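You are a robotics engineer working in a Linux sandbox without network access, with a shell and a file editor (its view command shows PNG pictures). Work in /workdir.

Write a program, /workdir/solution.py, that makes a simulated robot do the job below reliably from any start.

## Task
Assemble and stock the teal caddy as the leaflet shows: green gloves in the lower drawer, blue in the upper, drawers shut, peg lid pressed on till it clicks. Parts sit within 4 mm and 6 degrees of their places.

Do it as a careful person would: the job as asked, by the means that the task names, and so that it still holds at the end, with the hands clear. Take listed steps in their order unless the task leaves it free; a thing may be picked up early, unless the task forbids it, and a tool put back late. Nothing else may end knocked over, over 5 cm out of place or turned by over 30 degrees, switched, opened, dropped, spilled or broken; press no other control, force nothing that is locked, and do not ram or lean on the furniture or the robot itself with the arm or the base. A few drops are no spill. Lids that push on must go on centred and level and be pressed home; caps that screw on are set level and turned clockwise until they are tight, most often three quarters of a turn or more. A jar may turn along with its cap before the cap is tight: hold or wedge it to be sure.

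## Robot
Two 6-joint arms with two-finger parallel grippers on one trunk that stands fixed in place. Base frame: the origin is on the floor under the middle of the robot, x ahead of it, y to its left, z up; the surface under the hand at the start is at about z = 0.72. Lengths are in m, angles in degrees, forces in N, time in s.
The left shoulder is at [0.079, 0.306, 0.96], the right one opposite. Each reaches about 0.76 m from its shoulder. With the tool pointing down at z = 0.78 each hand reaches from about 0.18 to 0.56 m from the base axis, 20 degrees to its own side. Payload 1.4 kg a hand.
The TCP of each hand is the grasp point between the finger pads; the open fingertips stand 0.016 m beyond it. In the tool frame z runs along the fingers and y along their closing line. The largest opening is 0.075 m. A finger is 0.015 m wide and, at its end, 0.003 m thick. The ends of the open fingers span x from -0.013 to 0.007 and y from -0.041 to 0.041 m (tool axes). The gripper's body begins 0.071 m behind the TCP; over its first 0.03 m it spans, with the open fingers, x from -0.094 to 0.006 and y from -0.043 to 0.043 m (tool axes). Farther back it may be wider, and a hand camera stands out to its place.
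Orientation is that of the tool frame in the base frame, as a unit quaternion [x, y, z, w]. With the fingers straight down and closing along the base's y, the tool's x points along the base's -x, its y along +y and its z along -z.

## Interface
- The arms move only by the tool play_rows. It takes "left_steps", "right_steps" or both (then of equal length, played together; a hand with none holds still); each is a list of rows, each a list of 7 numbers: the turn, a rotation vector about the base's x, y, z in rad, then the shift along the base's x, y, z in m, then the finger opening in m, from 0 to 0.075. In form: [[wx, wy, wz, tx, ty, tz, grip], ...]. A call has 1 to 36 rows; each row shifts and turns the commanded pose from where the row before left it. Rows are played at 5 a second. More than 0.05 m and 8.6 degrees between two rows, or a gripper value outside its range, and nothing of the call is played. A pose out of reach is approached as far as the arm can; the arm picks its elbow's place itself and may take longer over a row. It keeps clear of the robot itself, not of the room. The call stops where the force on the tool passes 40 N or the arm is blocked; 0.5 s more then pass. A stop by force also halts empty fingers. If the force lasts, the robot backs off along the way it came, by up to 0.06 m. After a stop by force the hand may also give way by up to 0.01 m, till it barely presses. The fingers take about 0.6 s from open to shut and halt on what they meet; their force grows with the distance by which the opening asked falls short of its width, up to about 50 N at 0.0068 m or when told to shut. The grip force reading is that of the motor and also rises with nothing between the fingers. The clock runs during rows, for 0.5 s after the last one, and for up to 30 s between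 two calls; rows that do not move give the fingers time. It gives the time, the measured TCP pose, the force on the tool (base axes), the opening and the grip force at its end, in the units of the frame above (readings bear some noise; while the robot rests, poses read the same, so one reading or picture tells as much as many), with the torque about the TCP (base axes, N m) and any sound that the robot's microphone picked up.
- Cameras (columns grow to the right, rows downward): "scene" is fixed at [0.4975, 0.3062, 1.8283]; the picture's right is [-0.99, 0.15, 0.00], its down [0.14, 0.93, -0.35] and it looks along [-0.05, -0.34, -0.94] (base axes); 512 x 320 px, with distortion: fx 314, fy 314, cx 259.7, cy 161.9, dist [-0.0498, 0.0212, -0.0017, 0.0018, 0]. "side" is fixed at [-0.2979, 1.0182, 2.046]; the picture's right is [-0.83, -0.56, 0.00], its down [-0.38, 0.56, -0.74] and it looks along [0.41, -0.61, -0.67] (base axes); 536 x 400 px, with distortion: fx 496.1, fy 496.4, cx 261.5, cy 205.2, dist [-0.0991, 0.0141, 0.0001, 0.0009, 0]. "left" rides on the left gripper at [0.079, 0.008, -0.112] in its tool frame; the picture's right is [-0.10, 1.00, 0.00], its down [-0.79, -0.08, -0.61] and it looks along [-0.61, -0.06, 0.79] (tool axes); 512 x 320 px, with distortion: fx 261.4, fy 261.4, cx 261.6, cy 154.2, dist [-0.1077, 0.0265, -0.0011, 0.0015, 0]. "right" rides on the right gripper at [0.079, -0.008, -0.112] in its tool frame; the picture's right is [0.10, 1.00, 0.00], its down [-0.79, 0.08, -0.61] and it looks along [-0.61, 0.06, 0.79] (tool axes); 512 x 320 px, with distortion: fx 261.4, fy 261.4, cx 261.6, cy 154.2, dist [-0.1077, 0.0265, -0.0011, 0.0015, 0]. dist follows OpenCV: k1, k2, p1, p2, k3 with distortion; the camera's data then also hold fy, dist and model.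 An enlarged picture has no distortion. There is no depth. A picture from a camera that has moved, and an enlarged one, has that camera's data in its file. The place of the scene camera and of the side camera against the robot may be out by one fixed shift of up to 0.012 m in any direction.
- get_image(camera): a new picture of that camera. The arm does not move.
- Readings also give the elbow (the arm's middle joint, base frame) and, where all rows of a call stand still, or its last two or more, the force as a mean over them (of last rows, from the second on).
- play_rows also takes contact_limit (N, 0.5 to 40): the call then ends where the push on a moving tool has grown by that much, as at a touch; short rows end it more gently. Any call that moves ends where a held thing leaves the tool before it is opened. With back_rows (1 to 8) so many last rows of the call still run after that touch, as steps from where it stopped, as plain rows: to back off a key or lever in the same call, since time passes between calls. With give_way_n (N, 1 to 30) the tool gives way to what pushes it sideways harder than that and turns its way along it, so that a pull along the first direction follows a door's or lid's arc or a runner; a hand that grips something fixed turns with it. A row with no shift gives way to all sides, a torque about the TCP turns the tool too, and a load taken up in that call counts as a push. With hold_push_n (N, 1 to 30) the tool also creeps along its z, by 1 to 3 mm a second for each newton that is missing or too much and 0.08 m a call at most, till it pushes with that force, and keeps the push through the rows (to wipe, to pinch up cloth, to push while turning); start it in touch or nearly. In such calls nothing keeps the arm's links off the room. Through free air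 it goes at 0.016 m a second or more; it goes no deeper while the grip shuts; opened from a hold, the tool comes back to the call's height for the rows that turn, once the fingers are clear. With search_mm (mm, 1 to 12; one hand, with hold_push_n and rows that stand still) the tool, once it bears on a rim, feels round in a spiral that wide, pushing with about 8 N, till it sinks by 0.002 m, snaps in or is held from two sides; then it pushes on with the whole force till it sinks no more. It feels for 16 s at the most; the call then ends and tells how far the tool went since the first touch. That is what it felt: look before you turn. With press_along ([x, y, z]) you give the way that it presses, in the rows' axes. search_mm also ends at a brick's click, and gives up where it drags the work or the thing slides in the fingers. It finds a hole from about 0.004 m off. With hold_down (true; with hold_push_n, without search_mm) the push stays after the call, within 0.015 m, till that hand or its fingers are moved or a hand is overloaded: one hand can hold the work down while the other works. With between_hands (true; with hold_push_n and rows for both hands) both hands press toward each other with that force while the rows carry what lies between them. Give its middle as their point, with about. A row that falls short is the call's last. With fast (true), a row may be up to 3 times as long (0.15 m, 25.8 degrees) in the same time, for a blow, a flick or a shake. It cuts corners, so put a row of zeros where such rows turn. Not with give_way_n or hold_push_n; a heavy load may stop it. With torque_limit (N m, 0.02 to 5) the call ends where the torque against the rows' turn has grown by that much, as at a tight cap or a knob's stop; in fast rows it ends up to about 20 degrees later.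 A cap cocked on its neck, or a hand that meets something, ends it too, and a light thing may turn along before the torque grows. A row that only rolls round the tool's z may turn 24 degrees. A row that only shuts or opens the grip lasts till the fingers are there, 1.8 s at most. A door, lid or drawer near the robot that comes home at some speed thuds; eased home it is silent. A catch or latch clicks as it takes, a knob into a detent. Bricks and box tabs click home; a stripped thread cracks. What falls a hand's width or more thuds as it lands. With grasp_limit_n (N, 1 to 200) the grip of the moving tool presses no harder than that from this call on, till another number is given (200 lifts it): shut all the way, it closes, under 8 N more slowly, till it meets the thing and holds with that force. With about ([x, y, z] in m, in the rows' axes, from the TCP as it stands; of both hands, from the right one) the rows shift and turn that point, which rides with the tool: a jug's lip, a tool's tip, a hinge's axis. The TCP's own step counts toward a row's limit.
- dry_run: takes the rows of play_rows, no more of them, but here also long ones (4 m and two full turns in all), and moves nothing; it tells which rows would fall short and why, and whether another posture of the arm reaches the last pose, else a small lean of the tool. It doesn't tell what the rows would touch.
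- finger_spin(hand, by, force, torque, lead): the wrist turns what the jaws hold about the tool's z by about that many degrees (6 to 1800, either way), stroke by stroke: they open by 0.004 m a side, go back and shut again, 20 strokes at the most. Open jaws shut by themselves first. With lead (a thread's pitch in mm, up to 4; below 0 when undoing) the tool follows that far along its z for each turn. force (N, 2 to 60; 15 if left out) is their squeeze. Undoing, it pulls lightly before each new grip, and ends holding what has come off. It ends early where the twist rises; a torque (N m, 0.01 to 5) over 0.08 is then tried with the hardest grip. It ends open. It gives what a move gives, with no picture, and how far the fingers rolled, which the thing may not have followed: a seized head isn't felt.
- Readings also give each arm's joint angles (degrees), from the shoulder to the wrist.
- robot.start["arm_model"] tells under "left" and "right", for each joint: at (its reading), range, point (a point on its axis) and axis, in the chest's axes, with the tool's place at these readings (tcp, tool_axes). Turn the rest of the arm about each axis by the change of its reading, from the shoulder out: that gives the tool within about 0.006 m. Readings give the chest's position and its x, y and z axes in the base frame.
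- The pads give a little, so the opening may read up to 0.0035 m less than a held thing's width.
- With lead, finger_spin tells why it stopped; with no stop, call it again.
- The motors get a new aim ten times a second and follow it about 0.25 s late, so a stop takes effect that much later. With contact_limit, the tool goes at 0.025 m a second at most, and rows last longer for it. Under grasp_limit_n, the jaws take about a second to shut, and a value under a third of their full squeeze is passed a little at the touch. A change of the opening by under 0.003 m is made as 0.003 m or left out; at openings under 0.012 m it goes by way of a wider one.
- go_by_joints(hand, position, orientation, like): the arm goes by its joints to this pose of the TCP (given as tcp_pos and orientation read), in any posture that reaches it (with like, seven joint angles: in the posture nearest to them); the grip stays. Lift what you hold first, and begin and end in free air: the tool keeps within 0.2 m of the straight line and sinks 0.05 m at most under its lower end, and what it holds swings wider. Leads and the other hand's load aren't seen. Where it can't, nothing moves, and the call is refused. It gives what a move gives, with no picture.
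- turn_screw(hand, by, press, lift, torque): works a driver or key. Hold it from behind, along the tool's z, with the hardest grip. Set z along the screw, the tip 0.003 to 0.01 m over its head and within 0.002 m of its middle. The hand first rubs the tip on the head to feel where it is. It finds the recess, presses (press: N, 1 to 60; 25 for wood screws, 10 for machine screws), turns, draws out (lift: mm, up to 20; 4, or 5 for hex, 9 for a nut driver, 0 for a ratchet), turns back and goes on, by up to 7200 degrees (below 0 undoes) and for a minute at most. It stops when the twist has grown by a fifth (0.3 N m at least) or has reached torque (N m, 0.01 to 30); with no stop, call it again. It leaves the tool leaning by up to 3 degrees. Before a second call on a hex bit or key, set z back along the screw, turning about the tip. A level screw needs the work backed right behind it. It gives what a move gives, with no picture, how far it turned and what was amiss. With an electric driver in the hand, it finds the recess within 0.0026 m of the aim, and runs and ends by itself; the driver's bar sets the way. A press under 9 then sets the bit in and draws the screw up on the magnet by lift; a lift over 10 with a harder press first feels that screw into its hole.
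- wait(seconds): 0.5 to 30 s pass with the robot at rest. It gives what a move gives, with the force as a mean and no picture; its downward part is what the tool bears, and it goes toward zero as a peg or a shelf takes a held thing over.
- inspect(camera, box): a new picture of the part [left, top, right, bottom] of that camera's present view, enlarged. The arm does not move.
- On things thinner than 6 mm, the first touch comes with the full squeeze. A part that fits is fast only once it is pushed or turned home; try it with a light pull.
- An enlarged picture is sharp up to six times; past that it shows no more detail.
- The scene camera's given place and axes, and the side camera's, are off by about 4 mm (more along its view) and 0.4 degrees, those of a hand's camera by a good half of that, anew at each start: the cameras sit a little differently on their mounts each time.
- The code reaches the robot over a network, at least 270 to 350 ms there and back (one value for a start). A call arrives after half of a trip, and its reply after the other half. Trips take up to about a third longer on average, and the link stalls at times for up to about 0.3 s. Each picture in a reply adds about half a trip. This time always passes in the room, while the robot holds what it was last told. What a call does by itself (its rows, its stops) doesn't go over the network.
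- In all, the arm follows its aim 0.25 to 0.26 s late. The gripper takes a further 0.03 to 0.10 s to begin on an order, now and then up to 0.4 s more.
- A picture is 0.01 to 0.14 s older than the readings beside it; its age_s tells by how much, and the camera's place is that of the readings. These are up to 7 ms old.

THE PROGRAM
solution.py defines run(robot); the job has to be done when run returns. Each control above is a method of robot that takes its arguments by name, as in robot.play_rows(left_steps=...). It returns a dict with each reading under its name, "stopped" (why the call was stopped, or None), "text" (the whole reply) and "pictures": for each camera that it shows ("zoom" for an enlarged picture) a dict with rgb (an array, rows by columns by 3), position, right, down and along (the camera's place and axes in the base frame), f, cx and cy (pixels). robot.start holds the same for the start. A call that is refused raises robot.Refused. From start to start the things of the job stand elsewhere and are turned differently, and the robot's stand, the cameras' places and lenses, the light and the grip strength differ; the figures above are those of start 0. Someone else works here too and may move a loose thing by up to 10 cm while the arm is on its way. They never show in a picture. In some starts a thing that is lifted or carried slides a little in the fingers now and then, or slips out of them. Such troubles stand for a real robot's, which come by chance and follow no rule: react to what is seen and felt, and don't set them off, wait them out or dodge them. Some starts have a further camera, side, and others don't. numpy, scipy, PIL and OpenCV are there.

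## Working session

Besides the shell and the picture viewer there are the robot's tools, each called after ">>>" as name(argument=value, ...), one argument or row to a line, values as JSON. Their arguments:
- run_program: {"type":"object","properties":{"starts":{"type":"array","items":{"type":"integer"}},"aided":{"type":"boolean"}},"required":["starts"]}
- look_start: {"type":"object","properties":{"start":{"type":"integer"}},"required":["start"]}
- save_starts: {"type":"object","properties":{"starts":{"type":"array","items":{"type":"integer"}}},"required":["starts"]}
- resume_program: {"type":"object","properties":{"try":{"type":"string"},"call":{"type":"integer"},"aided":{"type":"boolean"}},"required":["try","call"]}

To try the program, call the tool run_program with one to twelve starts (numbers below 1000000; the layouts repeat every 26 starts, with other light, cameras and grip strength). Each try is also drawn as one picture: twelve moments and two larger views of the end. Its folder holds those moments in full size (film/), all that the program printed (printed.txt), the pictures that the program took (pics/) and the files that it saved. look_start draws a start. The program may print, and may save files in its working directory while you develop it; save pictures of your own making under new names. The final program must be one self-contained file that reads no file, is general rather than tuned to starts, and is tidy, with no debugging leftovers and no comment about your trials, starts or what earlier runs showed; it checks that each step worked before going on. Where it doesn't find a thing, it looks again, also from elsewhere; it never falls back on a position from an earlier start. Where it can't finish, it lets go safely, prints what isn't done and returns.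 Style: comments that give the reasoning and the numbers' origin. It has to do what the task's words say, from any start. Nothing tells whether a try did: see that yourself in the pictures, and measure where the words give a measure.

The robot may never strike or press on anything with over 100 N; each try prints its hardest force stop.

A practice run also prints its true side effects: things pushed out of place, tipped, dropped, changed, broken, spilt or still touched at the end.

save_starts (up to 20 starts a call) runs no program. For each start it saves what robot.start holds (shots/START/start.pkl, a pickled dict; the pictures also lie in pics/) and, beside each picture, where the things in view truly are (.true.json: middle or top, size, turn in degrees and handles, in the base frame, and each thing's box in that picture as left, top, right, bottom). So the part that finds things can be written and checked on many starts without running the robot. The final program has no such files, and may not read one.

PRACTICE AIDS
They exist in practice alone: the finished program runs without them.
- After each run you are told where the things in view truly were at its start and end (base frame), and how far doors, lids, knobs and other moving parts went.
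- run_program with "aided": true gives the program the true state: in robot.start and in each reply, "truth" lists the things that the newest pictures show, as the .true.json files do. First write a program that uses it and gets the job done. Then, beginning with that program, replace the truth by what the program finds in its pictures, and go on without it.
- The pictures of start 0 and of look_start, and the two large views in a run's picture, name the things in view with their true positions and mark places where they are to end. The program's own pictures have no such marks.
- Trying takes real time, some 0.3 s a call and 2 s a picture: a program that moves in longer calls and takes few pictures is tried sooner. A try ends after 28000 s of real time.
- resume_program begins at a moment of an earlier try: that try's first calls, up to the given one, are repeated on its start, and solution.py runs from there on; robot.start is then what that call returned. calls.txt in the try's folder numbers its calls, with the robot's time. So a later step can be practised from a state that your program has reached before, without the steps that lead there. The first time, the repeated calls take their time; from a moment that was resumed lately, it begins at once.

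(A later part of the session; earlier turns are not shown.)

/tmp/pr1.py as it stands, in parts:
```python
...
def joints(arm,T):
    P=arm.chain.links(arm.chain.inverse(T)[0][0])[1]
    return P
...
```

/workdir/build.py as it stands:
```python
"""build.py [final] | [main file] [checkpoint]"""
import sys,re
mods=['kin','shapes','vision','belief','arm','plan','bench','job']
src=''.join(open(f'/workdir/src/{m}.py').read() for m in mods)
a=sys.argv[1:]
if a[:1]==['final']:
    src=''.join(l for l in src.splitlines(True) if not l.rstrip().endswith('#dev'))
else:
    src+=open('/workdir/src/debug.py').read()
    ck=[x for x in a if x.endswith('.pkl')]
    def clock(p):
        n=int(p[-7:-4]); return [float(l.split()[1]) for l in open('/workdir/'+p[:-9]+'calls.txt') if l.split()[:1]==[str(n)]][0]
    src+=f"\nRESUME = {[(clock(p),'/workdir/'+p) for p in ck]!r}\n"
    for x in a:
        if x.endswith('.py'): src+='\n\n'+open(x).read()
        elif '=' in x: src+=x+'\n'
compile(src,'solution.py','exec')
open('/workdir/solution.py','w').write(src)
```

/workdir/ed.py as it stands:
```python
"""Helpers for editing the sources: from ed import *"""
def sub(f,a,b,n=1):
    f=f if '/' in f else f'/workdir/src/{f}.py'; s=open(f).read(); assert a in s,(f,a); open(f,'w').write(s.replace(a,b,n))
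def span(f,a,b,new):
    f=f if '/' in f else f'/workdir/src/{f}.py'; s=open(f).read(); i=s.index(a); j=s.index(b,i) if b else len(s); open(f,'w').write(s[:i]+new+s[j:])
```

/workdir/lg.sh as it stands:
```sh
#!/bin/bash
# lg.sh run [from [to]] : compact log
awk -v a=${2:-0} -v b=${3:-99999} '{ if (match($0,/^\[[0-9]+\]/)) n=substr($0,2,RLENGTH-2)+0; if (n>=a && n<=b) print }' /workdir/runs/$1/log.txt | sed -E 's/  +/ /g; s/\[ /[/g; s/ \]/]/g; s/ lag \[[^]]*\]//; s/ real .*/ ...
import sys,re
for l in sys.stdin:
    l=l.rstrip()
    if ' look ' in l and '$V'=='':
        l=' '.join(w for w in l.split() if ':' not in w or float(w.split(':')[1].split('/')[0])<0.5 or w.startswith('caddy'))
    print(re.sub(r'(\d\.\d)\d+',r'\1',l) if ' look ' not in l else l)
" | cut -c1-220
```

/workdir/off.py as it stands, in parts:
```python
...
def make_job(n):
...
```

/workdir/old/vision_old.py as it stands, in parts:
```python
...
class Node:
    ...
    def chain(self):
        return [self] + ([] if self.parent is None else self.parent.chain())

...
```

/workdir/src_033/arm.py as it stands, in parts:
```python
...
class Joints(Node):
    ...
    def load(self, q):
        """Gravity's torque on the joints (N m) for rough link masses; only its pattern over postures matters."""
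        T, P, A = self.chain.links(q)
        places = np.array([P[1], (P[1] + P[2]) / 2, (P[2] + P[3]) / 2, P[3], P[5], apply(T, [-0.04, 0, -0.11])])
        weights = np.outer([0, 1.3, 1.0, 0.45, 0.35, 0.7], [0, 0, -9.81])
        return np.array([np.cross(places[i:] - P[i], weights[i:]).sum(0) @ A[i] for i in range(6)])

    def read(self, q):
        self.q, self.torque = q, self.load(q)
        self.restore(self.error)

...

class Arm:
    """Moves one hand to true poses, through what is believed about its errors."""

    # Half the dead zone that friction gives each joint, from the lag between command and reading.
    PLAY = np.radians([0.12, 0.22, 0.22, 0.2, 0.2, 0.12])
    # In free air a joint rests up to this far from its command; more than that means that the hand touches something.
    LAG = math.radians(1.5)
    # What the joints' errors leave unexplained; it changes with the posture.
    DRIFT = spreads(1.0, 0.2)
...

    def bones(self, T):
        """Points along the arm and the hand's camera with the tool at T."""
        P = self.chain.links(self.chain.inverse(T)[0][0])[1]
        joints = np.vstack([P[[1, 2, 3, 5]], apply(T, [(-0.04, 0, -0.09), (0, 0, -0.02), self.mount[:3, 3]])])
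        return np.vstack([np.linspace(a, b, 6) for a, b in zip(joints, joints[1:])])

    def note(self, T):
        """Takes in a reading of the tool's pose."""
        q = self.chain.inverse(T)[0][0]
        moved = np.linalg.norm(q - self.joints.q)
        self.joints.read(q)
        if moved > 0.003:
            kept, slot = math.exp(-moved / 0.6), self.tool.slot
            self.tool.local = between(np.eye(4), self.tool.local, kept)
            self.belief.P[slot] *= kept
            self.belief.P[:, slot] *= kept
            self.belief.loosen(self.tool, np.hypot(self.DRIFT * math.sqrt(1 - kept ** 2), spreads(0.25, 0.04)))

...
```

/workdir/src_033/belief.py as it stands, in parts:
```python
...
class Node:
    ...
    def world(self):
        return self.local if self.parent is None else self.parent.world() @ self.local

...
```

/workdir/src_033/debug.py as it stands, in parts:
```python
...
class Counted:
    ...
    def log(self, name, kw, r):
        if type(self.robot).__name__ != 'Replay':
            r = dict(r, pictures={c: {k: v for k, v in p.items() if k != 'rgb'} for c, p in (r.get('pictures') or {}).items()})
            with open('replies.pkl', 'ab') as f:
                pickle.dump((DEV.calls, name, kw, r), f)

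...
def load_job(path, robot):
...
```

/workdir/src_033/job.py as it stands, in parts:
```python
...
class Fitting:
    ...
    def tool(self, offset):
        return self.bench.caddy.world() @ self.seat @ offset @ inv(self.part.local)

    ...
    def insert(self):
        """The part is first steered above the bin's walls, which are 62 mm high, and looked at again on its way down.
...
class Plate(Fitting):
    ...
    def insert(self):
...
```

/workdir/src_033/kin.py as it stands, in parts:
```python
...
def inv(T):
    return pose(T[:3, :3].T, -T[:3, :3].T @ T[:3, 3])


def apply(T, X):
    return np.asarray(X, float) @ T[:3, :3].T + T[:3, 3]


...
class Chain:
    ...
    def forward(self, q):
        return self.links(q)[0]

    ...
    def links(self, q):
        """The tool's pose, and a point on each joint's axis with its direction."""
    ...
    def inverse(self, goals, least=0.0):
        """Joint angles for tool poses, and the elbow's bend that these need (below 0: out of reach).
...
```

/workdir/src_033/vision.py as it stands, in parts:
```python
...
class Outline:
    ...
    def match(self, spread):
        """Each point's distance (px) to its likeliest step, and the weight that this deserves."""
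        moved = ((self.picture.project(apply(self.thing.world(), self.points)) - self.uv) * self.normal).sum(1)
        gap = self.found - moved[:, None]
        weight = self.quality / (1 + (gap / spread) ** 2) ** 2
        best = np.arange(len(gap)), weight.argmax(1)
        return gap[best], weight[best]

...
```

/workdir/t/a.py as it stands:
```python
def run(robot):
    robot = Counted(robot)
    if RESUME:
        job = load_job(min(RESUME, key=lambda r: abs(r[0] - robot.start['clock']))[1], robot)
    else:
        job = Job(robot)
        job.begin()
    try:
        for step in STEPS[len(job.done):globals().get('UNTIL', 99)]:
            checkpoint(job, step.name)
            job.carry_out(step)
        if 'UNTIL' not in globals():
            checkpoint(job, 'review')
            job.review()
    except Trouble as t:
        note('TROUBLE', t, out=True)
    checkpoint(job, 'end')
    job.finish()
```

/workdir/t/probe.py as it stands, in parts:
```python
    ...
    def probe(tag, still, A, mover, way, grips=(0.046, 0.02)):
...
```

```bash
cd /workdir; cat > /tmp/pr3.py <<'E'
exec(open('/tmp/pr2.py').read().split('def balls')[0])
def balls(T,P,x):
    rl=x[:4]; h=x[4:].reshape(-1,4)
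    pts=[];rs=[]
    for (a,b),r,n in zip(((1,2),(2,3),(3,4),(4,5)),rl,(3,7,3,2)):
        for s in np.linspace(0,1,n): pts.append(P[:,a]*(1-s)+P[:,b]*s); rs.append(r)
    for X,Y,Z,r in h:
        for sg in -1,1: pts.append(T[:,:3,3]+T[:,:3,0]*X+T[:,:3,1]*Y*sg+T[:,:3,2]*Z); rs.append(r)
    return np.stack(pts,1),np.array(rs)
def gap(x,full=False):
    a,r=balls(A,PA,x); b,_=balls(T,PT,x)
    G=(np.linalg.norm(a[:,:,None]-b[:,None],axis=3)-r[:,None]-r)
    return G if full else G.min((1,2))
def res(x):
    g=gap(x); return np.r_[np.minimum(g*lab,0)*1000*np.where(lab<0,1.5,1), (x-x0)*30]
rng=np.random.default_rng(0)
for k in range(3):
    x0=np.r_[0.05,0.05,0.05,0.04, -0.0,0.01,-0.0,0.01, -0.02,0.02,-0.04,0.02, -0.07,0.03,-0.075,0.03, -0.015,0.03,-0.075,0.03,-0.045,0.005,-0.14,0.035, 0.08,0.0,-0.115,0.02]
    r=least_squares(res,x0+rng.normal(size=len(x0))*0.008*(k>0),loss='soft_l1',f_scale=4,max_nfev=30)
    g=gap(r.x)*1000
    print(round(r.cost),np.round(r.x*1000),'hit',np.percentile(g[lab<0],[0,5,50,95,99,100]).round(),'free',np.percentile(g[lab>0],[0,1,5,50]).round())
G=gap(r.x,True)
import collections
by=collections.defaultdict(list)
names=['up']*3+['fore%d'%i for i in range(7)]+['l4']*3+['l5']*2+[n for n in 'tip fin b1 b2 mot cam'.split() for _ in (0,1)]
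for Gi,l in zip(G,lab):
    if l<0:
        i,j=np.unravel_index(Gi.argmin(),Gi.shape); by[names[i],names[j]].append(round(Gi.min()*1000))
for k,v in sorted(by.items()): print(k,sorted(v))
E
python3 /tmp/pr3.py; python3 - <<'E'
import pickle
out=pickle.load(open('/workdir/runs/034_start0/probe.pkl','rb'))
for o in out[120:135]: print(o['still'],o['r']['text'])
E
```

```text
[[-249.   86. -411. 1000.]
 [-235.   46. -394. 1000.]
 [-187. -206. -331. 1000.]
 [ -92.    1. -223. 1000.]
 [ -45.  -39. -166. 1000.]
 [ -44.    0. -131. 1000.]]
4525 [  50.   54.   49.   -3.  -13.   67.  -34.   11.  -19.  101.    1.  -75.
  -87.   52.  -48.   -2.   79.  152.  -82.  -87.  -54.   -3. -140.   43.
   63.    0. -109.   15.] hit [-43. -20.  -4.  12.  21.  34.] free [-40. -17.  -5.  23.]
4028 [  47.   53.   48.   35.    9.   75.  -33.    7.  -72.   54.  -52.    7.
 -160.   92.  -51.  -45.   51.  108.  -43.  -64.  -42.    0. -165.   48.
   82.   13. -115.   -3.] hit [-42. -19.  -4.  11.  21.  37.] free [-38. -15.  -4.  26.]
3599 [  53.   55.   47.   30.   -3.   17.   -3.   -0.  -44.  -59.  -29.    3.
  -79.   49.  -72.    9.   12.   67.  -38.    9.  -41.    0. -171.   46.
   85.  -19. -118.   -6.] hit [-44. -17.  -4.   9.  19.  34.] free [-41. -13.  -5.  18.]
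('b1', 'fore3') [-19, -13, 18]
('b1', 'fore4') [-19, -14]
('b1', 'fore5') [-4, -2, 0]
('b1', 'fore6') [3, 7, 9, 10]
('b1', 'l4') [-14, -14, -14, -14, -11, -11, -11, -10, -9, -8, -7, -6, -6, -6, -4, -3, 8, 14]
('b1', 'l5') [-10, -8, -5, 1]
('b1', 'mot') [-9, -4, -4, -4, -1, -1, 0, 2, 4]
('b2', 'b1') [-4, 4]
('b2', 'b2') [0]
('b2', 'fore6') [6]
('b2', 'l4') [-23, -18, -16, -13, -11, -8, -6, -4, 0, 1, 2, 10, 14]
('b2', 'l5') [-5, 0, 14]
('b2', 'mot') [-9]
('cam', 'l4') [-14, -13, -11, 0, 1]
('cam', 'mot') [-21, -15, -7, 1, 5]
('fin', 'b1') [8]
('fin', 'fore4') [-1, 7]
('fin', 'fore5') [-13, -9, 34]
('fin', 'fore6') [-14, -13, 7]
('fin', 'l4') [-15, -15, -14, -13, -13, -12, -12, -10, -7, -6, -6, -5, -4, -1, -1, 1, 3, 6, 13, 20]
('fin', 'mot') [-14, -10, -10, 1, 2]
('fore3', 'b1') [-7]
('fore4', 'l4') [-24, -17]
('fore5', 'l4') [-9, -8, -6, -5, -4, 2]
('fore6', 'fore4') [-44]
('fore6', 'l4') [-14]
('l4', 'b1') [-9, -7, -1, 0, 1, 1, 12]
('l4', 'b2') [-1, 3, 17]
('l4', 'cam') [-4, 0]
('l4', 'fin') [-14, -11, 1, 6, 7]
('l4', 'fore1') [5]
('l4', 'fore2') [-19, -2, -1, 5, 9, 21]
('l4', 'fore3') [-42, -15]
('l4', 'fore4') [-21, -12, -8, -3, 0]
('l4', 'fore5') [-12, -11, -9, -4, -4, -2, -1, 1, 2]
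('l4', 'fore6') [-4, -2, 0, 0, 0, 1, 1, 2, 3, 5, 5, 6, 7]
('l4', 'l4') [-15, -14, -14, -13, -13, -12, -12, -10, -9, -7, -7, -7, -7, -6, -6, -5, -5, -5, -4, -4, -3, -3, -2, -2, -1, 0, 0, 1, 2, 2, 4, 4, 5, 6]
('l4', 'mot') [-13, -11, -10, -10, -7, -5, -2, -1, -1, 0, 0, 4, 4, 4]
('l5', 'b1') [-19, -13]
('l5', 'cam') [-2, 2, 3]
('mot', 'b1') [-3, -1, -1, 0, 0]
('mot', 'fin') [-8, -8]
('mot', 'l4') [-20, -9, -8, -6, -3, -2, -1, 0, 1]
right every row is in reach
left right hand would fall short: row 23, 24, 25, 26, 27, 28, 29, 30, 31, 32, 33, 34, 35, 36 (row 23: the arm would meet the other arm; short by 0.004 m and 0.0 degrees; another posture of the arm reaches the last pose)
right left hand would fall short: row 34, 35, 36 (row 34: the arm would meet the other arm; short by 0.008 m and 0.0 degrees; another posture of the arm reaches the last pose)
left every row is in reach
right left hand would fall short: row 26, 27, 28, 29, 30, 31, 32, 33, 34, 35, 36 (row 26: the arm would meet the other arm; short by 0.008 m and 0.0 degrees; another posture of the arm reaches the last pose)
left right hand would fall short: row 13, 14, 15, 16, 17, 18, 19, 20, 21, 22, 23, 24, 25, 26, 27, 28, 29, 30, 31, 32, 33, 34, 35, 36 (row 13: the arm would meet the other arm; short by 0.007 m and 0.0 degrees; another posture of the arm reaches the last pose)
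right left hand would fall short: row 23, 24, 25, 26, 27, 28, 29, 30, 31, 32, 33, 34, 35, 36 (row 23: the arm would meet the other arm; short by 0.007 m and 0.0 degrees; another posture of the arm reaches the last pose)
left every row is in reach
right left hand would fall short: row 13, 14, 15, 16, 17, 18, 19, 20, 21, 22, 23, 24, 25, 26, 27, 28, 29, 30, 31, 32, 33, 34, 35, 36 (row 13: the arm would meet the other arm; short by 0.009 m and 0.0 degrees; another posture of the arm reaches the last pose)
left every row is in reach
right left hand would fall short: row 24, 25, 26, 27, 28, 29, 30, 31, 32, 33, 34, 35, 36 (row 24: the arm would meet the other arm; short by 0.007 m and 0.0 degrees; another posture of the arm reaches the last pose)
left right hand would fall short: row 20, 21, 22, 23, 24, 25, 26, 27, 28, 29, 30, 31, 32, 33, 34, 35, 36 (row 20: the arm would meet the other arm; short by 0.008 m and 0.0 degrees; another posture of the arm reaches the last pose)
right every row is in reach
left right hand would fall short: row 21, 22, 23, 24, 25, 26, 27, 28, 29, 30, 31, 32, 33, 34, 35, 36 (row 21: the arm would meet the other arm; short by 0.006 m and 0.0 degrees; another posture of the arm reaches the last pose)
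right left hand would fall short: row 35, 36 (row 35: the arm would meet the other arm; short by 0.004 m and 0.0 degrees; another posture of the arm reaches the last pose)
```

```bash
cd /workdir; for d in runs/033_*; do echo $d; grep -hE "plan |NO WATCHER|\] watch|TROUBLE" $d/log.txt | awk '{ if ($2=="plan") printf "\n   %s %s %s %s:", $4,$5,$6,$7; else if ($2=="watch") printf " w%s", $3; else printf " %s", $0 }' | cut -c1-150 | tr '\n' ';' | sed 's/  */ /g' | cut -c1-900; echo; done
```

```text
runs/033_start208
; long divider right 1.23: w0.70; back divider right 1.29: w0.15; front right divider right: w0.40; front left divider right: w0.26; lower drawer left 1.17: w0.97; green gloves left -0.65:; upper drawer left 1.18: w0.97; blue gloves left 0.61: [285] TROUBLE the tape is not where it was; blue gloves left 0.61:; peg lid right 1.29: w0.93; tape roll left 1.19: w0.79; purple gauze roll right: w0.61; yellow tub right 1.35: w0.60; brown bottle right 1.23: w0.68; red carton right 1.14: w0.43; pink bottle right 1.29: w0.41;

runs/033_start209
; long divider right 1.27: w0.56; back divider right 1.34: w0.25; front right divider right: w0.40; front left divider right: w0.34; lower drawer left 0.92: w0.98; green gloves left -0.78:; upper drawer left 1.13: w0.98; blue gloves right 0.70:; peg lid right 1.32: w0.92; tape roll right 1.20: w0.78; purple gauze roll right: w0.51; yellow tub right 1.38: w0.49; brown bottle right 1.21: w0.60; red carton right 1.14: w0.41; pink bottle right 1.29: w0.39 [467] TROUBLE the right arm was stopped: stopped in row 9 (right hand): the held thing left the tool; the commanded p; pink bottle right 1.29: w0.40;

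runs/033_start210
; long divider right 0.32: w0.70; back divider right 1.22: w0.18; front right divider right: w0.40; front left divider right: w0.21; lower drawer left 1.20: w0.96; green gloves right -1.15:; upper drawer left 1.13: w0.94; blue gloves right 0.69: [300] TROUBLE the tape is not where it was; blue gloves right 0.69:; peg lid right 0.44: w0.93; tape roll right 1.18: w0.79; purple gauze roll right: w0.47; yellow tub right 1.35: w0.47; brown bottle right 1.19: w0.63; red carton right 1.14: w0.30; pink bottle right 1.29: w0.30;

runs/033_start211
; long divider right 0.61: w0.65; back divider right 1.35: w0.34; front right divider right: w0.44; front left divider right: w0.17; lower drawer left 1.25: w0.97 [183] TROUBLE the drawer is not where it was; lower drawer left 1.22: w0.98; green gloves left -0.79:; upper drawer left 1.22: w0.98 [251] TROUBLE the drawer is not where it was; upper drawer left 1.26: w0.94; blue gloves right 0.70:; peg lid right 1.31: w0.93; tape roll right 1.19: w0.80; purple gauze roll right: w0.52; yellow tub right 1.38: w0.51; brown bottle right 1.31: w0.67; red carton right 1.14: w0.40; pink bottle right 1.30: w0.41;

runs/033_start212
; long divider right 1.30: w0.61; back divider right 1.30: w0.20; front right divider right: w0.33; front left divider right: w0.33; lower drawer left 0.89: w0.98; green gloves left -0.63:; upper drawer left 1.12: w0.98; blue gloves left 0.70:; peg lid right 1.31: w0.92; tape roll left 1.21: w0.81; purple gauze roll right: w0.63; yellow tub right 1.36: w0.59; brown bottle right 1.21: w0.59; red carton right 1.14: w0.47; pink bottle right 1.30: w0.34;

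runs/033_start213
; long divider right 0.49: w0.92; back divider right 1.29: w0.24; front right divider right: w0.44; front left divider left: w0.51; lower drawer left 0.78: w0.89 [156] TROUBLE the left arm was stopped: stopped in row 7 (left hand): the held thing left the tool; the commanded pos; lower drawer left 0.78: w0.98; green gloves left -0.62:; upper drawer left 1.12: w0.98; blue gloves left 0.84:; peg lid right 1.30: w0.94; tape roll left 1.21: w0.81; purple gauze roll right: w0.58; yellow tub right 1.36: w0.50; brown bottle right 1.21: w0.59; red carton right 1.14: w0.44; pink bottle right 1.29: w0.41;

runs/033_start214
; long divider right 0.64: w0.63; back divider right 1.22: w0.18; front right divider right: w0.39; front left divider right: w0.29; lower drawer left 1.26: w0.95; green gloves left -1.10:; upper drawer left 1.26: w0.94; blue gloves right 0.65:; peg lid right 1.19: w0.92; tape roll right 1.18: w0.78; purple gauze roll right: w0.45; yellow tub right 1.35: w0.47; brown bottle right 1.19: w0.66; red carton right 1.14: w0.28; pink bottle right 1.29: w0.37;

runs/033_start215
; long divider right 0.68: w0.81; back divider right 1.16: [111] NO WATCHER [136] TROUBLE the part is not seen in its place; back divider right 0.79: w0.26 [216] TROUBLE the divider does not go into its slots; back divider right 0.38: w0.28 [310] TROUBLE the divider does not go into its slots; back divider right 0.33: w0.26 [406] TROUBLE the divider does not go into its slots; back divider right 0.41: w0.27 [520] TROUBLE the divider does not go into its slots; back divider right 0.41: w0.26 [611] TROUBLE the divider does not go into its slots [611] TROUBLE the back divider could not be fitted;

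runs/033_start216
; long divider right 0.82: w0.83; back divider right 0.80: w0.25; front right divider right: w0.37; front left divider right: w0.15; lower drawer left 1.23: w0.95; green gloves left -0.76:; upper drawer left 1.26: w0.94; blue gloves left 0.67:; peg lid right 0.89: w0.92; tape roll left 1.18: w0.79; purple gauze roll right: w0.61; yellow tub right 1.32: w0.57; brown bottle right 1.19: w0.70; red carton right 1.14: w0.41; pink bottle right 1.29: w0.39;

runs/033_start217
; long divider right 0.69: w0.82; back divider right 1.29: w0.24; front right divider right: w0.48; front left divider right: w0.34; lower drawer left 1.18: w0.95; green gloves left -0.63:; upper drawer left 1.18: w0.97 [239] TROUBLE the drawer is not where it was; upper drawer left 1.18: w0.97; blue gloves left 0.83:; peg lid right 1.29: w0.93; tape roll left 1.21: w0.79; purple gauze roll right: w0.62; yellow tub right 1.36: w0.59 [442] TROUBLE the right arm was stopped: row 2 (row 2: the arm would meet the other arm; short by 0.003 m and 0.0 degr; yellow tub right 1.29: w0.55; brown bottle right 1.20: w0.62; red carton right 1.14: w0.37; pink bottle right 1.29: w0.26;

runs/033_start218
; long divider right 0.68: w0.71; back divider right 1.29: w0.25; front right divider right: w0.45; front left divider right: w0.34; lower drawer left 1.01: w0.96; green gloves left -0.63:; upper drawer left 1.13: w0.98; blue gloves left 0.84:; peg lid right 1.29: w0.94; tape roll left 1.21: w0.79 [310] TROUBLE the tape is not where it was; tape roll left 1.21: w0.83; purple gauze roll right: w0.65; yellow tub right 1.35: w0.60; brown bottle right 1.19: w0.68; red carton right 1.14: w0.47; pink bottle right 1.29: w0.41;

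runs/033_start219
; long divider right 1.26: w0.63; back divider right 1.33: w0.22; front right divider right: w0.39; front left divider right: w0.33; lower drawer left 0.99: w0.98; green gloves left -0.78:; upper drawer left 1.18: w0.97; blue gloves right 0.80:; peg lid right 1.31: w0.92; tape roll right 1.19: w0.78; purple gauze roll right: w0.48; yellow tub right 1.36: w0.48; brown bottle right 1.21: w0.66; red carton right 1.14: w0.40; pink bottle right 1.29: w0.40;
```

```bash
cd /workdir; cat > /tmp/pr4.py <<'E'
exec(open('/tmp/pr2.py').read().split('def balls')[0])
def balls(T,P,x):
    r=x[:7]; h=x[7:].reshape(-1,2)
    nodes=[P[:,1],P[:,2],P[:,3],P[:,5]]+[T[:,:3,3]+T[:,:3,0]*X+T[:,:3,2]*Z for X,Z in h]
    pts=[];rs=[]
    for k in range(6):
        for s in np.linspace(0,1,6 if k in(1,) else 3): pts.append(nodes[k]*(1-s)+nodes[k+1]*s); rs.append(r[k]*(1-s)+r[k+1]*s)
    return np.stack(pts,1),np.array(rs)
def gap(x):
    a,r=balls(A,PA,x); b,_=balls(T,PT,x)
    return (np.linalg.norm(a[:,:,None]-b[:,None],axis=3)-r[:,None]-r).min((1,2))
def res(x):
    g=gap(x); return np.r_[np.minimum(g*lab,0)*1000*np.where(lab<0,12,1), (x-x0)*100]
x0=np.r_[0.06,0.06,0.06,0.05,0.06,0.03,0.02,-0.04,-0.08,0,-0.02,0.079,-0.112]
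r=least_squares(res,x0,max_nfev=40)
for x in r.x,np.r_[[0.0725]*7,-0.04,-0.09,0,-0.02,0.079,-0.112]:
    g=gap(x)*1000
    print(np.round(x*1000),'hit',np.percentile(g[lab<0],[0,5,50,95,99,100]).round(),'free',np.percentile(g[lab>0],[0,1,5,50]).round())
E
python3 /tmp/pr4.py; cat /tmp/d2.py
```

```text
[[-249.   86. -411. 1000.]
 [-235.   46. -394. 1000.]
 [-187. -206. -331. 1000.]
 [ -92.    1. -223. 1000.]
 [ -45.  -39. -166. 1000.]
 [ -44.    0. -131. 1000.]]
[ 60.  85.  70.  83.  57.  70.  36.  -3. -64.  -8. -68.  34. -96.] hit [-85. -68. -32.  -1.   9.  20.] free [-82. -64. -44.   7.]
[  72.   72.   72.   72.   72.   72.   72.  -40.  -90.    0.  -20.   79.
 -112.] hit [-133. -102.  -49.   -2.   12.   18.] free [-129. -105.  -91.  -50.]
import sys,re,subprocess; sys.path.insert(0,'/workdir')
exec(open('/workdir/solution.py').read().replace("open('log.txt', 'a')","open('/tmp/log.txt','a')"))
for l in subprocess.getoutput("grep 'other arm' runs/03*/log.txt | grep TROUBLE").splitlines():
    d,n=re.match(r'(.*)/log.txt:\[(\d+)\]',l).groups()
    job=load_job(f'{d}/ck{int(n):03d}.pkl',None)
    B=[a.bones(a.tool.world()) for a in job.arms]
    R=[a.bones(a.chain.forward(a.joints.q)) for a in job.arms]
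    for X in B,R:
        D=np.linalg.norm(X[0][:,None]-X[1],axis=2); i,j=np.unravel_index(D.argmin(),D.shape)
        print(d,n,'gap %.0f'%(1000*D.min()),'left bone',divmod(i,6),'right bone',divmod(j,6), job.berth)
```

```bash
cd /workdir; python3 build.py t/a.py; python3 /tmp/d2.py; grep -h 'other arm' runs/03*/log.txt | cut -c1-330; ./lg.sh 033_start217 425 450
```

```text
runs/030_start132 272 gap 149 left bone (np.int64(4), np.int64(5)) right bone (np.int64(2), np.int64(5)) 0.145
runs/030_start132 272 gap 147 left bone (np.int64(4), np.int64(5)) right bone (np.int64(2), np.int64(5)) 0.145
runs/030_start132 285 gap 151 left bone (np.int64(4), np.int64(5)) right bone (np.int64(2), np.int64(5)) 0.145
runs/030_start132 285 gap 149 left bone (np.int64(4), np.int64(5)) right bone (np.int64(2), np.int64(5)) 0.145
runs/030_start132 298 gap 147 left bone (np.int64(4), np.int64(5)) right bone (np.int64(2), np.int64(5)) 0.145
runs/030_start132 298 gap 144 left bone (np.int64(4), np.int64(5)) right bone (np.int64(2), np.int64(5)) 0.145
runs/030_start132 311 gap 148 left bone (np.int64(4), np.int64(5)) right bone (np.int64(2), np.int64(5)) 0.145
runs/030_start132 311 gap 146 left bone (np.int64(4), np.int64(5)) right bone (np.int64(2), np.int64(5)) 0.145
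runs/030_start132 324 gap 147 left bone (np.int64(4), np.int64(5)) right bone (np.int64(2), np.int64(5)) 0.145
runs/030_start132 324 gap 144 left bone (np.int64(4), np.int64(5)) right bone (np.int64(2), np.int64(5)) 0.145
runs/030_start132 337 gap 146 left bone (np.int64(4), np.int64(5)) right bone (np.int64(2), np.int64(5)) 0.145
runs/030_start132 337 gap 144 left bone (np.int64(4), np.int64(5)) right bone (np.int64(2), np.int64(5)) 0.145
runs/031_start162 500 gap 149 left bone (np.int64(3), np.int64(5)) right bone (np.int64(1), np.int64(3)) 0.15
runs/031_start162 500 gap 141 left bone (np.int64(3), np.int64(5)) right bone (np.int64(1), np.int64(3)) 0.15
runs/031_start162 525 gap 172 left bone (np.int64(3), np.int64(5)) right bone (np.int64(1), np.int64(1)) 0.18
runs/031_start162 525 gap 165 left bone (np.int64(3), np.int64(5)) right bone (np.int64(1), np.int64(2)) 0.18
runs/031_start168 72 gap 173 left bone (np.int64(4), np.int64(4)) right bone (np.int64(2), np.int64(3)) 0.15
runs/031_start168 72 gap 172 left bone (np.int64(4), np.int64(5)) right bone (np.int64(2), np.int64(4)) 0.15
runs/032_start199 560 gap 162 left bone (np.int64(3), np.int64(5)) right bone (np.int64(1), np.int64(1)) 0.16499999999999998
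runs/032_start199 560 gap 154 left bone (np.int64(4), np.int64(1)) right bone (np.int64(1), np.int64(2)) 0.16499999999999998
runs/033_start217 442 gap 172 left bone (np.int64(4), np.int64(2)) right bone (np.int64(1), np.int64(1)) 0.16499999999999998
runs/033_start217 442 gap 164 left bone (np.int64(4), np.int64(2)) right bone (np.int64(1), np.int64(1)) 0.16499999999999998
runs/033_start217 446 gap 171 left bone (np.int64(4), np.int64(2)) right bone (np.int64(1), np.int64(1)) 0.18499999999999997
runs/033_start217 446 gap 163 left bone (np.int64(4), np.int64(2)) right bone (np.int64(1), np.int64(1)) 0.18499999999999997
[272]   r tcp [540.75 -76.94 874.32] lag [ 101.96 -256.46   81.97] F [-1.6, -0.6, -0.3] op 72.80  right hand out of reach, approached as far as the arm can: row 29 (row 29: the arm would meet the other arm; short by 0.021 m and 1.0 degrees)
[272] TROUBLE the right arm was stopped: row 29 (row 29: the arm would meet the other arm; short by 0.021 m and 1.0 degrees)
[285]   r tcp [543.29 -74.45 873.38] lag [ 104.57 -253.97   81.16] F [-2.8, -1.8, -0.1] op 72.80  right hand out of reach, approached as far as the arm can: row 28 (row 28: the arm would meet the other arm; short by 0.003 m and 0.0 degrees)
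[285] TROUBLE the right arm was stopped: row 28 (row 28: the arm would meet the other arm; short by 0.003 m and 0.0 degrees)
[298]   r tcp [545.36 -75.45 871.61] lag [ 106.67 -254.97   79.45] F [-2.4, -2.5, 0.3] op 72.80  right hand out of reach, approached as far as the arm can: row 29 (row 29: the arm would meet the other arm; short by 0.015 m and 1.0 degrees)
[298] TROUBLE the right arm was stopped: row 29 (row 29: the arm would meet the other arm; short by 0.015 m and 1.0 degrees)
[311]   r tcp [544.42 -76.84 871.75] lag [ 105.67 -256.38   79.55] F [-1.2, -1.5, 0.1] op 72.80  right hand out of reach, approached as far as the arm can: row 29 (row 29: the arm would meet the other arm; short by 0.015 m and 1.0 degrees)
[311] TROUBLE the right arm was stopped: row 29 (row 29: the arm would meet the other arm; short by 0.015 m and 1.0 degrees)
[324]   r tcp [543.65 -75.63 871.72] lag [ 104.97 -255.18   79.55] F [-1.6, -0.6, 0.4] op 72.80  right hand out of reach, approached as far as the arm can: row 29 (row 29: the arm would meet the other arm; short by 0.024 m and 2.0 degrees)
[324] TROUBLE the right arm was stopped: row 29 (row 29: the arm would meet the other arm; short by 0.024 m and 2.0 degrees)
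[337]   r tcp [545.76 -69.31 871.81] lag [ 107.17 -248.88   79.65] F [-0.9, -0.6, 0.6] op 72.80  right hand out of reach, approached as far as the arm can: row 29 (row 29: the arm would meet the other arm; short by 0.007 m and 1.0 degrees)
[337] TROUBLE the right arm was stopped: row 29 (row 29: the arm would meet the other arm; short by 0.007 m and 1.0 degrees)
[499]   r tcp [ 677.72 -115.83  857.76] lag [-0.04 -0.11 13.37] F [-1.5, -0.1, -0.6] op 23.70  right hand out of reach, approached as far as the arm can: row 10 (row 10: the arm would meet the other arm; short by 0.004 m and 0.0 degrees)
[500] TROUBLE the right arm was stopped: row 10 (row 10: the arm would meet the other arm; short by 0.004 m and 0.0 degrees)
[524]   r tcp [ 678.81 -114.27  876.5 ] lag [-1.13 -0.13 32.49] F [4.8, 3.0, -1.6] op 23.70  right hand out of reach, approached as far as the arm can: row 3 (row 3: the arm would meet the other arm; short by 0.004 m and 0.0 degrees)
[525] TROUBLE the right arm was stopped: row 3 (row 3: the arm would meet the other arm; short by 0.004 m and 0.0 degrees)
[69]   r tcp [455.2  -49.32 829.01] lag [-139.71   16.21  -18.85] F [-0.8, -0.4, -0.4] op 3.00  right hand out of reach, approached as far as the arm can: row 10 (row 10: the arm would meet the other arm; short by 0.006 m and 0.0 degrees)
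[72] TROUBLE the right arm was stopped: row 10 (row 10: the arm would meet the other arm; short by 0.006 m and 0.0 degrees)
[559]   r tcp [ 671.53 -118.05  844.46] lag [  2.04   1.09 -24.43] F [0.1, -0.5, -0.9] op 28.80  right hand out of reach, approached as far as the arm can: row 3 (row 3: the arm would meet the other arm; short by 0.005 m and 0.0 degrees)
[560] TROUBLE the right arm was stopped: row 3 (row 3: the arm would meet the other arm; short by 0.005 m and 0.0 degrees)
[441]   r tcp [545.71 -79.83 813.99] lag [ 0.02 -0.27 12.15] F [0.3, -0.6, -0.4] op 37.80  right hand out of reach, approached as far as the arm can: row 2 (row 2: the arm would meet the other arm; short by 0.003 m and 0.0 degrees)
[442] TROUBLE the right arm was stopped: row 2 (row 2: the arm would meet the other arm; short by 0.003 m and 0.0 degrees)
[445]   l tcp [ 260.87  -35.94 1027.  ] lag [  76.44 -497.4    75.27] F [-0.2, 0.3, -0.4] op 62.70 stopped in row 2 (left hand): the arm was blocked (arm near the other arm); the commanded pose is now the measured one
[446] TROUBLE the left arm was stopped: stopped in row 2 (left hand): the arm was blocked (arm near the other arm); the commanded pose is now the measured one
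[449]   l tcp [ 260.87  -35.94 1027.  ] lag [ -0.06  -0.45 -24.96] F [0.3, 0.0, -0.5] op 69.80  left hand out of reach, approached as far as the arm can: row 1 (row 1: the arm would meet the other arm; short by 0.004 m and 0.0 degrees)
[425] r tcp [380.6 -277.2 820.2] F [-1.9, 0.5, 1.1] op 57.3
[426] look right caddy:0.87/65
[427] r tcp [379.9 -277.1 797.2] F [0.7, 1.1, 1.1] op 57.3
[428] r tcp [378.7 -276.5 796.7] F [-1.1, -0.9, -0.2] op 37.8
[428] route top 900.9 ease 0.7
[429] r tcp [542.4 -78.3 881.1] F [0.6, -0.3, -1.0] op 37.8
[431] look right caddy:0.79/296 drawer:0.48/47
[431] at [-3.1 1.4 81.2 0.3 -0.0 -0.2] in hand [-0.8 0.0 -1.6 -0.1 -1.1 0.0] off [-11 -6 -1] tilt 1
[432] r tcp [546.5 -81.0 864.9] F [-6.8, -2.7, -1.5] op 37.8
[434] look right caddy:0.80/313 drawer:0.49/52
[434] at [0.1 1.1 66.8 -0.8 0.5 0.0] in hand [-1.9 0.0 -1.5 -0.1 -0.0 0.0] off [-11 -7 0] tilt 1
[435] r tcp [546.3 -79.1 849.2] F [6.0, 3.3, -0.8] op 37.8
[437] look right caddy:0.80/354
[437] at [-0.3 2.0 48.4 0.2 0.1 0.1] in hand [-1.3 0.0 -1.4 -0.0 -0.4 0.] off [-11 -6 1] tilt 1
[438] r tcp [545.6 -79.4 813.4] F [-2.2, -0.1, 0.1] op 37.8
[440] look right caddy:0.83/431
[440] at [1.5 0.8 14.4 0.2 -0.8 -0.1] in hand [-0.9 0.0 -0.8 -0.0 -1.0 -0.] off [-11 -7 0] tilt 0
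[441] r tcp [545.7 -79.8 813.9] F [0.3, -0.6, -0.4] op 37.8 right hand out of reach, approached as far as the arm can: row 2 (row 2: the arm would meet the other arm; short by 0.0 m and 0.0 degrees)
[442] r tcp [545.7 -79.8 813.9] F [-0.3, 0.6, -0.4] op 37.8
[442] TROUBLE the right arm was stopped: row 2 (row 2: the arm would meet the other arm; short by 0.0 m and 0.0 degrees)
[442] checkpoint trouble
[443] l tcp [260.9 -36.0 1026.9] F [-0.2, 0.1, 0.5] op 62.7
[444] r tcp [545.7 -79.8 813.9] F [-0.2, 0.6, 0.1] op 37.8
[444] route top 1026.9 ease 1.0
[445] l tcp [260.8 -35.9 1027.] F [-0.2, 0.3, -0.4] op 62.7 stopped in row 2 (left hand): the arm was blocked (arm near the other arm); the commanded pose is now the measured one
[446] l tcp [260.8 -35.9 1027.] F [0.6, 0.0, -0.2] op 62.7
[446] TROUBLE the left arm was stopped: stopped in row 2 (left hand): the arm was blocked (arm near the other arm); the commanded pose is now the measured one
[446] checkpoint trouble
[447] l tcp [260.8 -35.9 1027.] F [0.6, 0.2, 0.4] op 69.8
[448] r tcp [545. -79.8 813.9] F [-0.1, -0.4, -0.6] op 37.8
[449] l tcp [260.8 -35.9 1027.] F [0.3, 0.0, -0.5] op 69.8 left hand out of reach, approached as far as the arm can: row 1 (row 1: the arm would meet the other arm; short by 0.0 m and 0.0 degrees)
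[450] l tcp [260.8 -35.9 1027.] F [1.0, -0.1, -0.2] op 69.8
[450] route top 1027.0 ease 1.0
```

```bash
cd /workdir; cat > /tmp/pr5.py <<'E'
exec(open('/tmp/pr2.py').read().split('def balls')[0])
unit=lambda v: v/np.linalg.norm(v,axis=1)[:,None]
def frames(P):
    n=unit(np.cross(P[:,2]-P[:,1],P[:,3]-P[:,2])); f=unit(P[:,3]-P[:,2]); u=np.cross(f,n)
    g=unit(P[:,4]-P[:,3]); g=unit(g-n*(g*n).sum(1)[:,None]); v=np.cross(g,n)
    return f,u,g,v
FA,FT=frames(PA),frames(PT)
def balls(T,P,F,x):
    f,u,g,v=F
    pts=[];rs=[]
    def seg(a,b,r,n):
        for s in np.linspace(0,1,n): pts.append(a*(1-s)+b*s); rs.append(r)
    seg(P[:,1],P[:,2],x[0],3)
    seg(P[:,2]+f*x[1]+u*x[2],P[:,3]+f*x[3]+u*x[4],x[5],8)
    for a,b,r in x[6:15].reshape(-1,3): seg(P[:,3]+g*a+v*b,P[:,3],r,1)
    for X,Y,Z,r in x[15:].reshape(-1,4):
        for sg in -1,1: pts.append(T[:,:3,3]+T[:,:3,0]*X+T[:,:3,1]*Y*sg+T[:,:3,2]*Z); rs.append(r)
    return np.stack(pts,1),np.array(rs)
def gap(x):
    a,r=balls(A,PA,FA,x); b,_=balls(T,PT,FT,x)
    return (np.linalg.norm(a[:,:,None]-b[:,None],axis=3)-r[:,None]-r).min((1,2))
def res(x):
    g=gap(x); return np.r_[np.minimum(g*lab,0)*1000*np.where(lab<0,1.5,1), (x-x0)*60]
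rng=np.random.default_rng(0)
for k in range(3):
    x0=np.r_[50, 0,50,0,0,45,  0,0,45, 70,0,45, 60,40,40,   0,15,0,15, -40,25,-40,20, -75,35,-75,20, -10,35,-75,20, -44,0,-150,45, 80,0,-115,15]/1000
    r=least_squares(res,x0+rng.normal(size=len(x0))*0.006*(k>0),loss='soft_l1',f_scale=4,max_nfev=25)
    g=gap(r.x)*1000
    print(round(r.cost),np.round(r.x*1000),'hit',np.percentile(g[lab<0],[0,5,50,95,99,100]).round(),'free',np.percentile(g[lab>0],[0,1,5,50]).round())
E
time python3 /tmp/pr5.py
```

```text
[[-249.   86. -411. 1000.]
 [-235.   46. -394. 1000.]
 [-187. -206. -331. 1000.]
 [ -92.    1. -223. 1000.]
 [ -45.  -39. -166. 1000.]
 [ -44.    0. -131. 1000.]]
1892 [  70.   -0.   63.    2.    7.   44.    7.    4.   52.   84.   -0.   36.
   94.   22.   37.   -5.   18.   11.    4.  -37.   45.  -24.    5.  -83.
   53.  -63.   12.    4.   61.  -63.    7.  -43.    0. -163.   39.   92.
    1. -126.    7.] hit [-21. -13.  -3.   7.  18.  33.] free [-17.  -7.  -2.  15.]
1889 [  95.  -98.  186.   47.  -55.   35.    7.    1.   52.  103.   23.   33.
   76.   30.   33.  -23.   69.   48.  -31.  -54.   35.  -10.   -9.  -81.
   55.  -60.   14.   -3.   51.  -55.   12.  -42.    0. -152.   33.   91.
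  -15. -125.    0.] hit [-32. -13.  -4.   6.  12.  19.] free [-28.  -7.  -2.  26.]
1645 [  77.   26.   69.    7.    0.   43.    6.    1.   49.  100.   24.   34.
   55.   31.   33.  -32.   67.   -1.   -8.  -48.   23.  -32.   -1.  -82.
   55.  -61.   13.    0.   54.  -59.   10.  -43.   -0. -161.   36.   91.
  -10. -130.    2.] hit [-21. -13.  -4.   6.  14.  31.] free [-20.  -7.  -2.  22.]
real	1m52.477s
user	1m43.699s
sys	0m13.891s
```

```bash
cd /workdir; cat > /tmp/e1.py <<'E'
from ed import *
span('arm','    def bones(self, T):','    def note(self','''    def balls(self, T):
        """Balls (middle and radius) round the arm with the tool at T, sized by where dry_run lets the two arms meet."""
        _, P, A = self.chain.links(self.chain.inverse(T)[0][0])
        # The forearm starts 63 mm above the elbow's axis.
        knee = P[2] + 0.063 * np.cross(P[3] - P[2], A[2]) / np.linalg.norm(P[3] - P[2])
        hand = np.array([(-43, 0, -163, 40), (-43, 0, -115, 40), (-43, 0, -55, 35), (0, 0, -5, 25), (85, 0, -120, 15),
                         *itertools.product((-83, 3), (-56, 56), [-62], [12])]) / 1000
        return np.vstack([np.linspace((*knee, 0.045), (*P[3], 0.052), 7), (*P[2], 0.045), (*P[4], 0.038),
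                          np.c_[apply(T, hand[:, :3]), hand[:, 3]]])

''')
sub('arm','class Arm:','''def gap_between(a, b):
    """The least distance between two sets of balls."""
    return (np.linalg.norm(a[:, None, :3] - b[:, :3], axis=2) - a[:, None, 3] - b[:, 3]).min()


class Arm:''')
E
python3 /tmp/e1.py; python3 build.py t/a.py; cat > /tmp/pr6.py <<'E'
import sys,re,subprocess; sys.path.insert(0,'/workdir')
from off import *
job=make_job(0); L,R=job.arms
D=pickle.load(open('/tmp/pr.pkl','rb'))
print(L.balls(L.chain.tool)[:8].round(3), R.balls(R.chain.tool)[:1].round(3))
hit=[];free=[];hand=[]
for tag,first,A,PA,way,side in D:
    still,mover=(L,R) if side==1 else (R,L)
    a=still.balls(A)
    if first is None: (hand if tag=='hand' else free).append(min(gap_between(a,mover.balls(T)) for T,_ in way))
    else: hit.append(gap_between(a,mover.balls(way[-1][0])))
for v in hit,free,hand: print(np.percentile(np.array(v)*1000,[0,5,25,50,75,95,99,100]).round())
os.chdir('/workdir')
for l in subprocess.getoutput("grep 'other arm' runs/03*/log.txt | grep TROUBLE").splitlines():
    d,n=re.match(r'(.*)/log.txt:\[(\d+)\]',l).groups()
    job=load_job(f'{d}/ck{int(n):03d}.pkl',None)
    print(d,n,'%.0f %.0f'%(1000*gap_between(*[a.balls(a.tool.world()) for a in job.arms]),1000*gap_between(*[a.balls(a.chain.forward(a.joints.q)) for a in job.arms])))
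E
python3 /tmp/pr6.py
```

```text
[[0.11 0.32 1.28 0.04]
 [0.15 0.33 1.27 0.05]
 [0.19 0.34 1.26 0.05]
 [0.23 0.35 1.24 0.05]
 [0.27 0.37 1.23 0.05]
 [0.31 0.38 1.21 0.05]
 [0.34 0.39 1.2  0.05]
 [0.11 0.32 1.22 0.04]] [[ 0.1  -0.29  1.28  0.04]]
[-46. -25. -13.  -1.  10.  20.  34.  46.]
[-36. -29. -16.  -8.  10.  37.  43.  48.]
[-23. -22. -20. -14.   3.  11.  14.  14.]
runs/030_start132 272 12 12
runs/030_start132 285 10 10
runs/030_start132 298 9 9
runs/030_start132 311 10 10
runs/030_start132 324 9 9
runs/030_start132 337 11 10
runs/031_start162 500 24 18
runs/031_start162 525 54 47
runs/031_start168 72 43 49
runs/032_start199 560 43 33
runs/033_start217 442 44 35
runs/033_start217 446 43 34
```

```bash
cd /workdir; cat > /tmp/pr7.py <<'E'
import sys,re,subprocess; sys.path.insert(0,'/workdir')
from off import *
os.chdir('/workdir')
names=['f%d'%i for i in range(7)]+'elbow P4 mot1 mot2 body tcp cam c1 c2 c3 c4'.split()
for l in subprocess.getoutput("grep 'other arm' runs/03[1-3]*/log.txt | grep TROUBLE").splitlines():
    d,n=re.match(r'(.*)/log.txt:\[(\d+)\]',l).groups()
    job=load_job(f'{d}/ck{int(n):03d}.pkl',None)
    a,b=[x.balls(x.chain.forward(x.joints.q)) for x in job.arms]
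    G=np.linalg.norm(a[:, None, :3] - b[:, :3], axis=2) - a[:, None, 3] - b[:, 3]
    print(d,n,[(names[k//len(b)],names[k%len(b)],round(1000*G.ravel()[k])) for k in np.argsort(G,None)[:4]], [round(1000*x.opening) for x in job.arms])
    L,R=job.arms; T=L.chain.forward(L.joints.q); P=R.chain.links(R.joints.q)[1]
    print('   right joints in left tool frame',(apply(inv(T),np.vstack([P[1:4],b[0,:3]]))*1000).round().tolist())
E
python3 /tmp/pr7.py
```

```text
runs/031_start162 500 [('c1', 'f4', 18), ('c1', 'f5', 18), ('P4', 'f3', 38), ('P4', 'f2', 38)] [16, 24]
   right joints in left tool frame [[178.0, -276.0, -213.0], [-66.0, -175.0, -207.0], [-160.0, -72.0, 4.0], [-120.0, -162.0, -237.0]]
runs/031_start162 525 [('c1', 'f3', 47), ('c1', 'f4', 54), ('c1', 'f2', 57), ('P4', 'f1', 65)] [23, 24]
   right joints in left tool frame [[152.0, -277.0, -147.0], [-92.0, -176.0, -143.0], [-199.0, -69.0, 59.0], [-144.0, -165.0, -176.0]]
runs/031_start168 72 [('c1', 'f6', 49), ('c1', 'f5', 57), ('body', 'f6', 73), ('body', 'P4', 79)] [75, 3]
   right joints in left tool frame [[-68.0, -533.0, 31.0], [-179.0, -316.0, -71.0], [-170.0, -76.0, 7.0], [-216.0, -299.0, -119.0]]
runs/032_start199 560 [('c1', 'f2', 33), ('c1', 'f3', 36), ('c1', 'f1', 49), ('c1', 'elbow', 56)] [16, 29]
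   right joints in left tool frame [[143.0, -272.0, -128.0], [-95.0, -159.0, -107.0], [-172.0, -36.0, 100.0], [-150.0, -147.0, -134.0]]
runs/033_start217 442 [('c1', 'f1', 35), ('c1', 'f2', 39), ('c1', 'elbow', 46), ('c1', 'f0', 50)] [56, 38]
   right joints in left tool frame [[116.0, -306.0, -4.0], [-98.0, -156.0, -40.0], [-200.0, 11.0, 120.0], [-143.0, -143.0, -82.0]]
runs/033_start217 446 [('c1', 'f1', 34), ('c1', 'f2', 38), ('c1', 'elbow', 46), ('c1', 'f0', 49)] [63, 38]
   right joints in left tool frame [[118.0, -306.0, -4.0], [-96.0, -156.0, -40.0], [-199.0, 11.0, 119.0], [-141.0, -143.0, -82.0]]
```

```bash
cd /workdir; cat > /tmp/pr8.py <<'E'
import sys,re,subprocess,collections; sys.path.insert(0,'/workdir')
from off import *
job=make_job(0); L,R=job.arms
D=pickle.load(open('/tmp/pr.pkl','rb'))
names=['f']*7+'elbow P4 mot1 mot2 body tcp cam c1 c2 c3 c4'.split()
by=collections.defaultdict(list)
for tag,first,A,PA,way,side in D:
    still,mover=(L,R) if side==1 else (R,L)
    if first is None: continue
    a,b=still.balls(A),mover.balls(way[-1][0])
    if side!=1: a,b=b,a
    G=np.linalg.norm(a[:, None, :3] - b[:, :3], axis=2) - a[:, None, 3] - b[:, 3]
    k=G.argmin(); by[names[k//len(b)],names[k%len(b)]].append(round(1000*G.min()))
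for k,v in sorted(by.items()): print(k,sorted(v))
E
python3 /tmp/pr8.py
```

```text
('P4', 'P4') [3, 4, 10, 11, 12, 16, 18]
('P4', 'body') [-19]
('P4', 'c2') [-17, -15, -11, -11, -4, -1, 1, 3, 7, 8, 11, 28]
('P4', 'c4') [-8, -6, 8, 10, 14, 15, 15, 16, 16, 17, 20, 27]
('P4', 'cam') [-8, -4, 6]
('P4', 'f') [6, 6, 6, 9, 11, 12, 15, 17, 18, 19, 20, 37]
('P4', 'mot1') [9, 11, 23]
('P4', 'mot2') [8]
('P4', 'tcp') [-18, 13]
('body', 'P4') [1]
('body', 'c2') [-33, -28, -23, -15, -14, -12, -4, -3, 0, 10]
('body', 'c4') [-36, -28, -2, -1, 3]
('body', 'cam') [3, 4, 10]
('body', 'mot2') [-29, 2]
('body', 'tcp') [-15]
('c1', 'P4') [-13, -12, -11, -11, -10, -7, -6, -6, -3, 10, 11, 17, 19, 19, 29]
('c1', 'body') [-25, -22, -18, -17]
('c1', 'c2') [-7, 3]
('c1', 'c4') [-12, 16]
('c1', 'cam') [6]
('c1', 'f') [-17, -15, -10, -6, -6, -6, -3, -2, 3, 13]
('c1', 'mot1') [-7, -2, -2]
('c1', 'mot2') [-42, -25, -16, -15, 15]
('c1', 'tcp') [-19, -16, 0, 4]
('c2', 'body') [-24]
('c2', 'cam') [15]
('c2', 'f') [-7]
('c2', 'mot2') [-21, -14]
('c3', 'P4') [-6, -4, 5, 10, 16, 25]
('c3', 'body') [-9, 5]
('c3', 'c2') [2]
('c3', 'c4') [-20, 0, 9]
('c3', 'cam') [10]
('c3', 'f') [5, 6, 12, 17]
('c3', 'tcp') [24]
('cam', 'P4') [2]
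('cam', 'body') [-46, -35]
('cam', 'c4') [-2, 18]
('cam', 'f') [-8, -6]
('cam', 'mot1') [-8, 6]
('cam', 'mot2') [-23, -20, -17]
('cam', 'tcp') [6]
('elbow', 'P4') [37]
('f', 'P4') [1, 4, 5, 6, 8, 9, 10, 10, 12, 12, 12, 12, 13, 14, 16, 28, 46]
('f', 'body') [-9, -6]
('f', 'c2') [-18, -15, -14, -11, -10, -6, -5, -4, -4, -3, -2, 29]
('f', 'c4') [9]
('f', 'cam') [-1]
('f', 'f') [-21, -19]
('mot1', 'P4') [7]
('mot1', 'c1') [1]
('mot1', 'c2') [-14, -8, -7, -3, -3, 0, 7]
('mot1', 'cam') [-20, -20, 5]
('mot2', 'P4') [11, 12]
('mot2', 'body') [-15, -13]
('mot2', 'c1') [-15]
('mot2', 'c2') [-46, -38, -34, -19, -13, -12, -10, 8, 8]
('mot2', 'c4') [-23, -19, 14]
('mot2', 'cam') [-17, -14, -11]
('tcp', 'P4') [10, 16]
('tcp', 'body') [-10, 15]
('tcp', 'c2') [-32, -20, -17, -10]
('tcp', 'c4') [-25]
('tcp', 'cam') [-18, -18, -6, 7, 8]
('tcp', 'mot2') [-24, 17]
```

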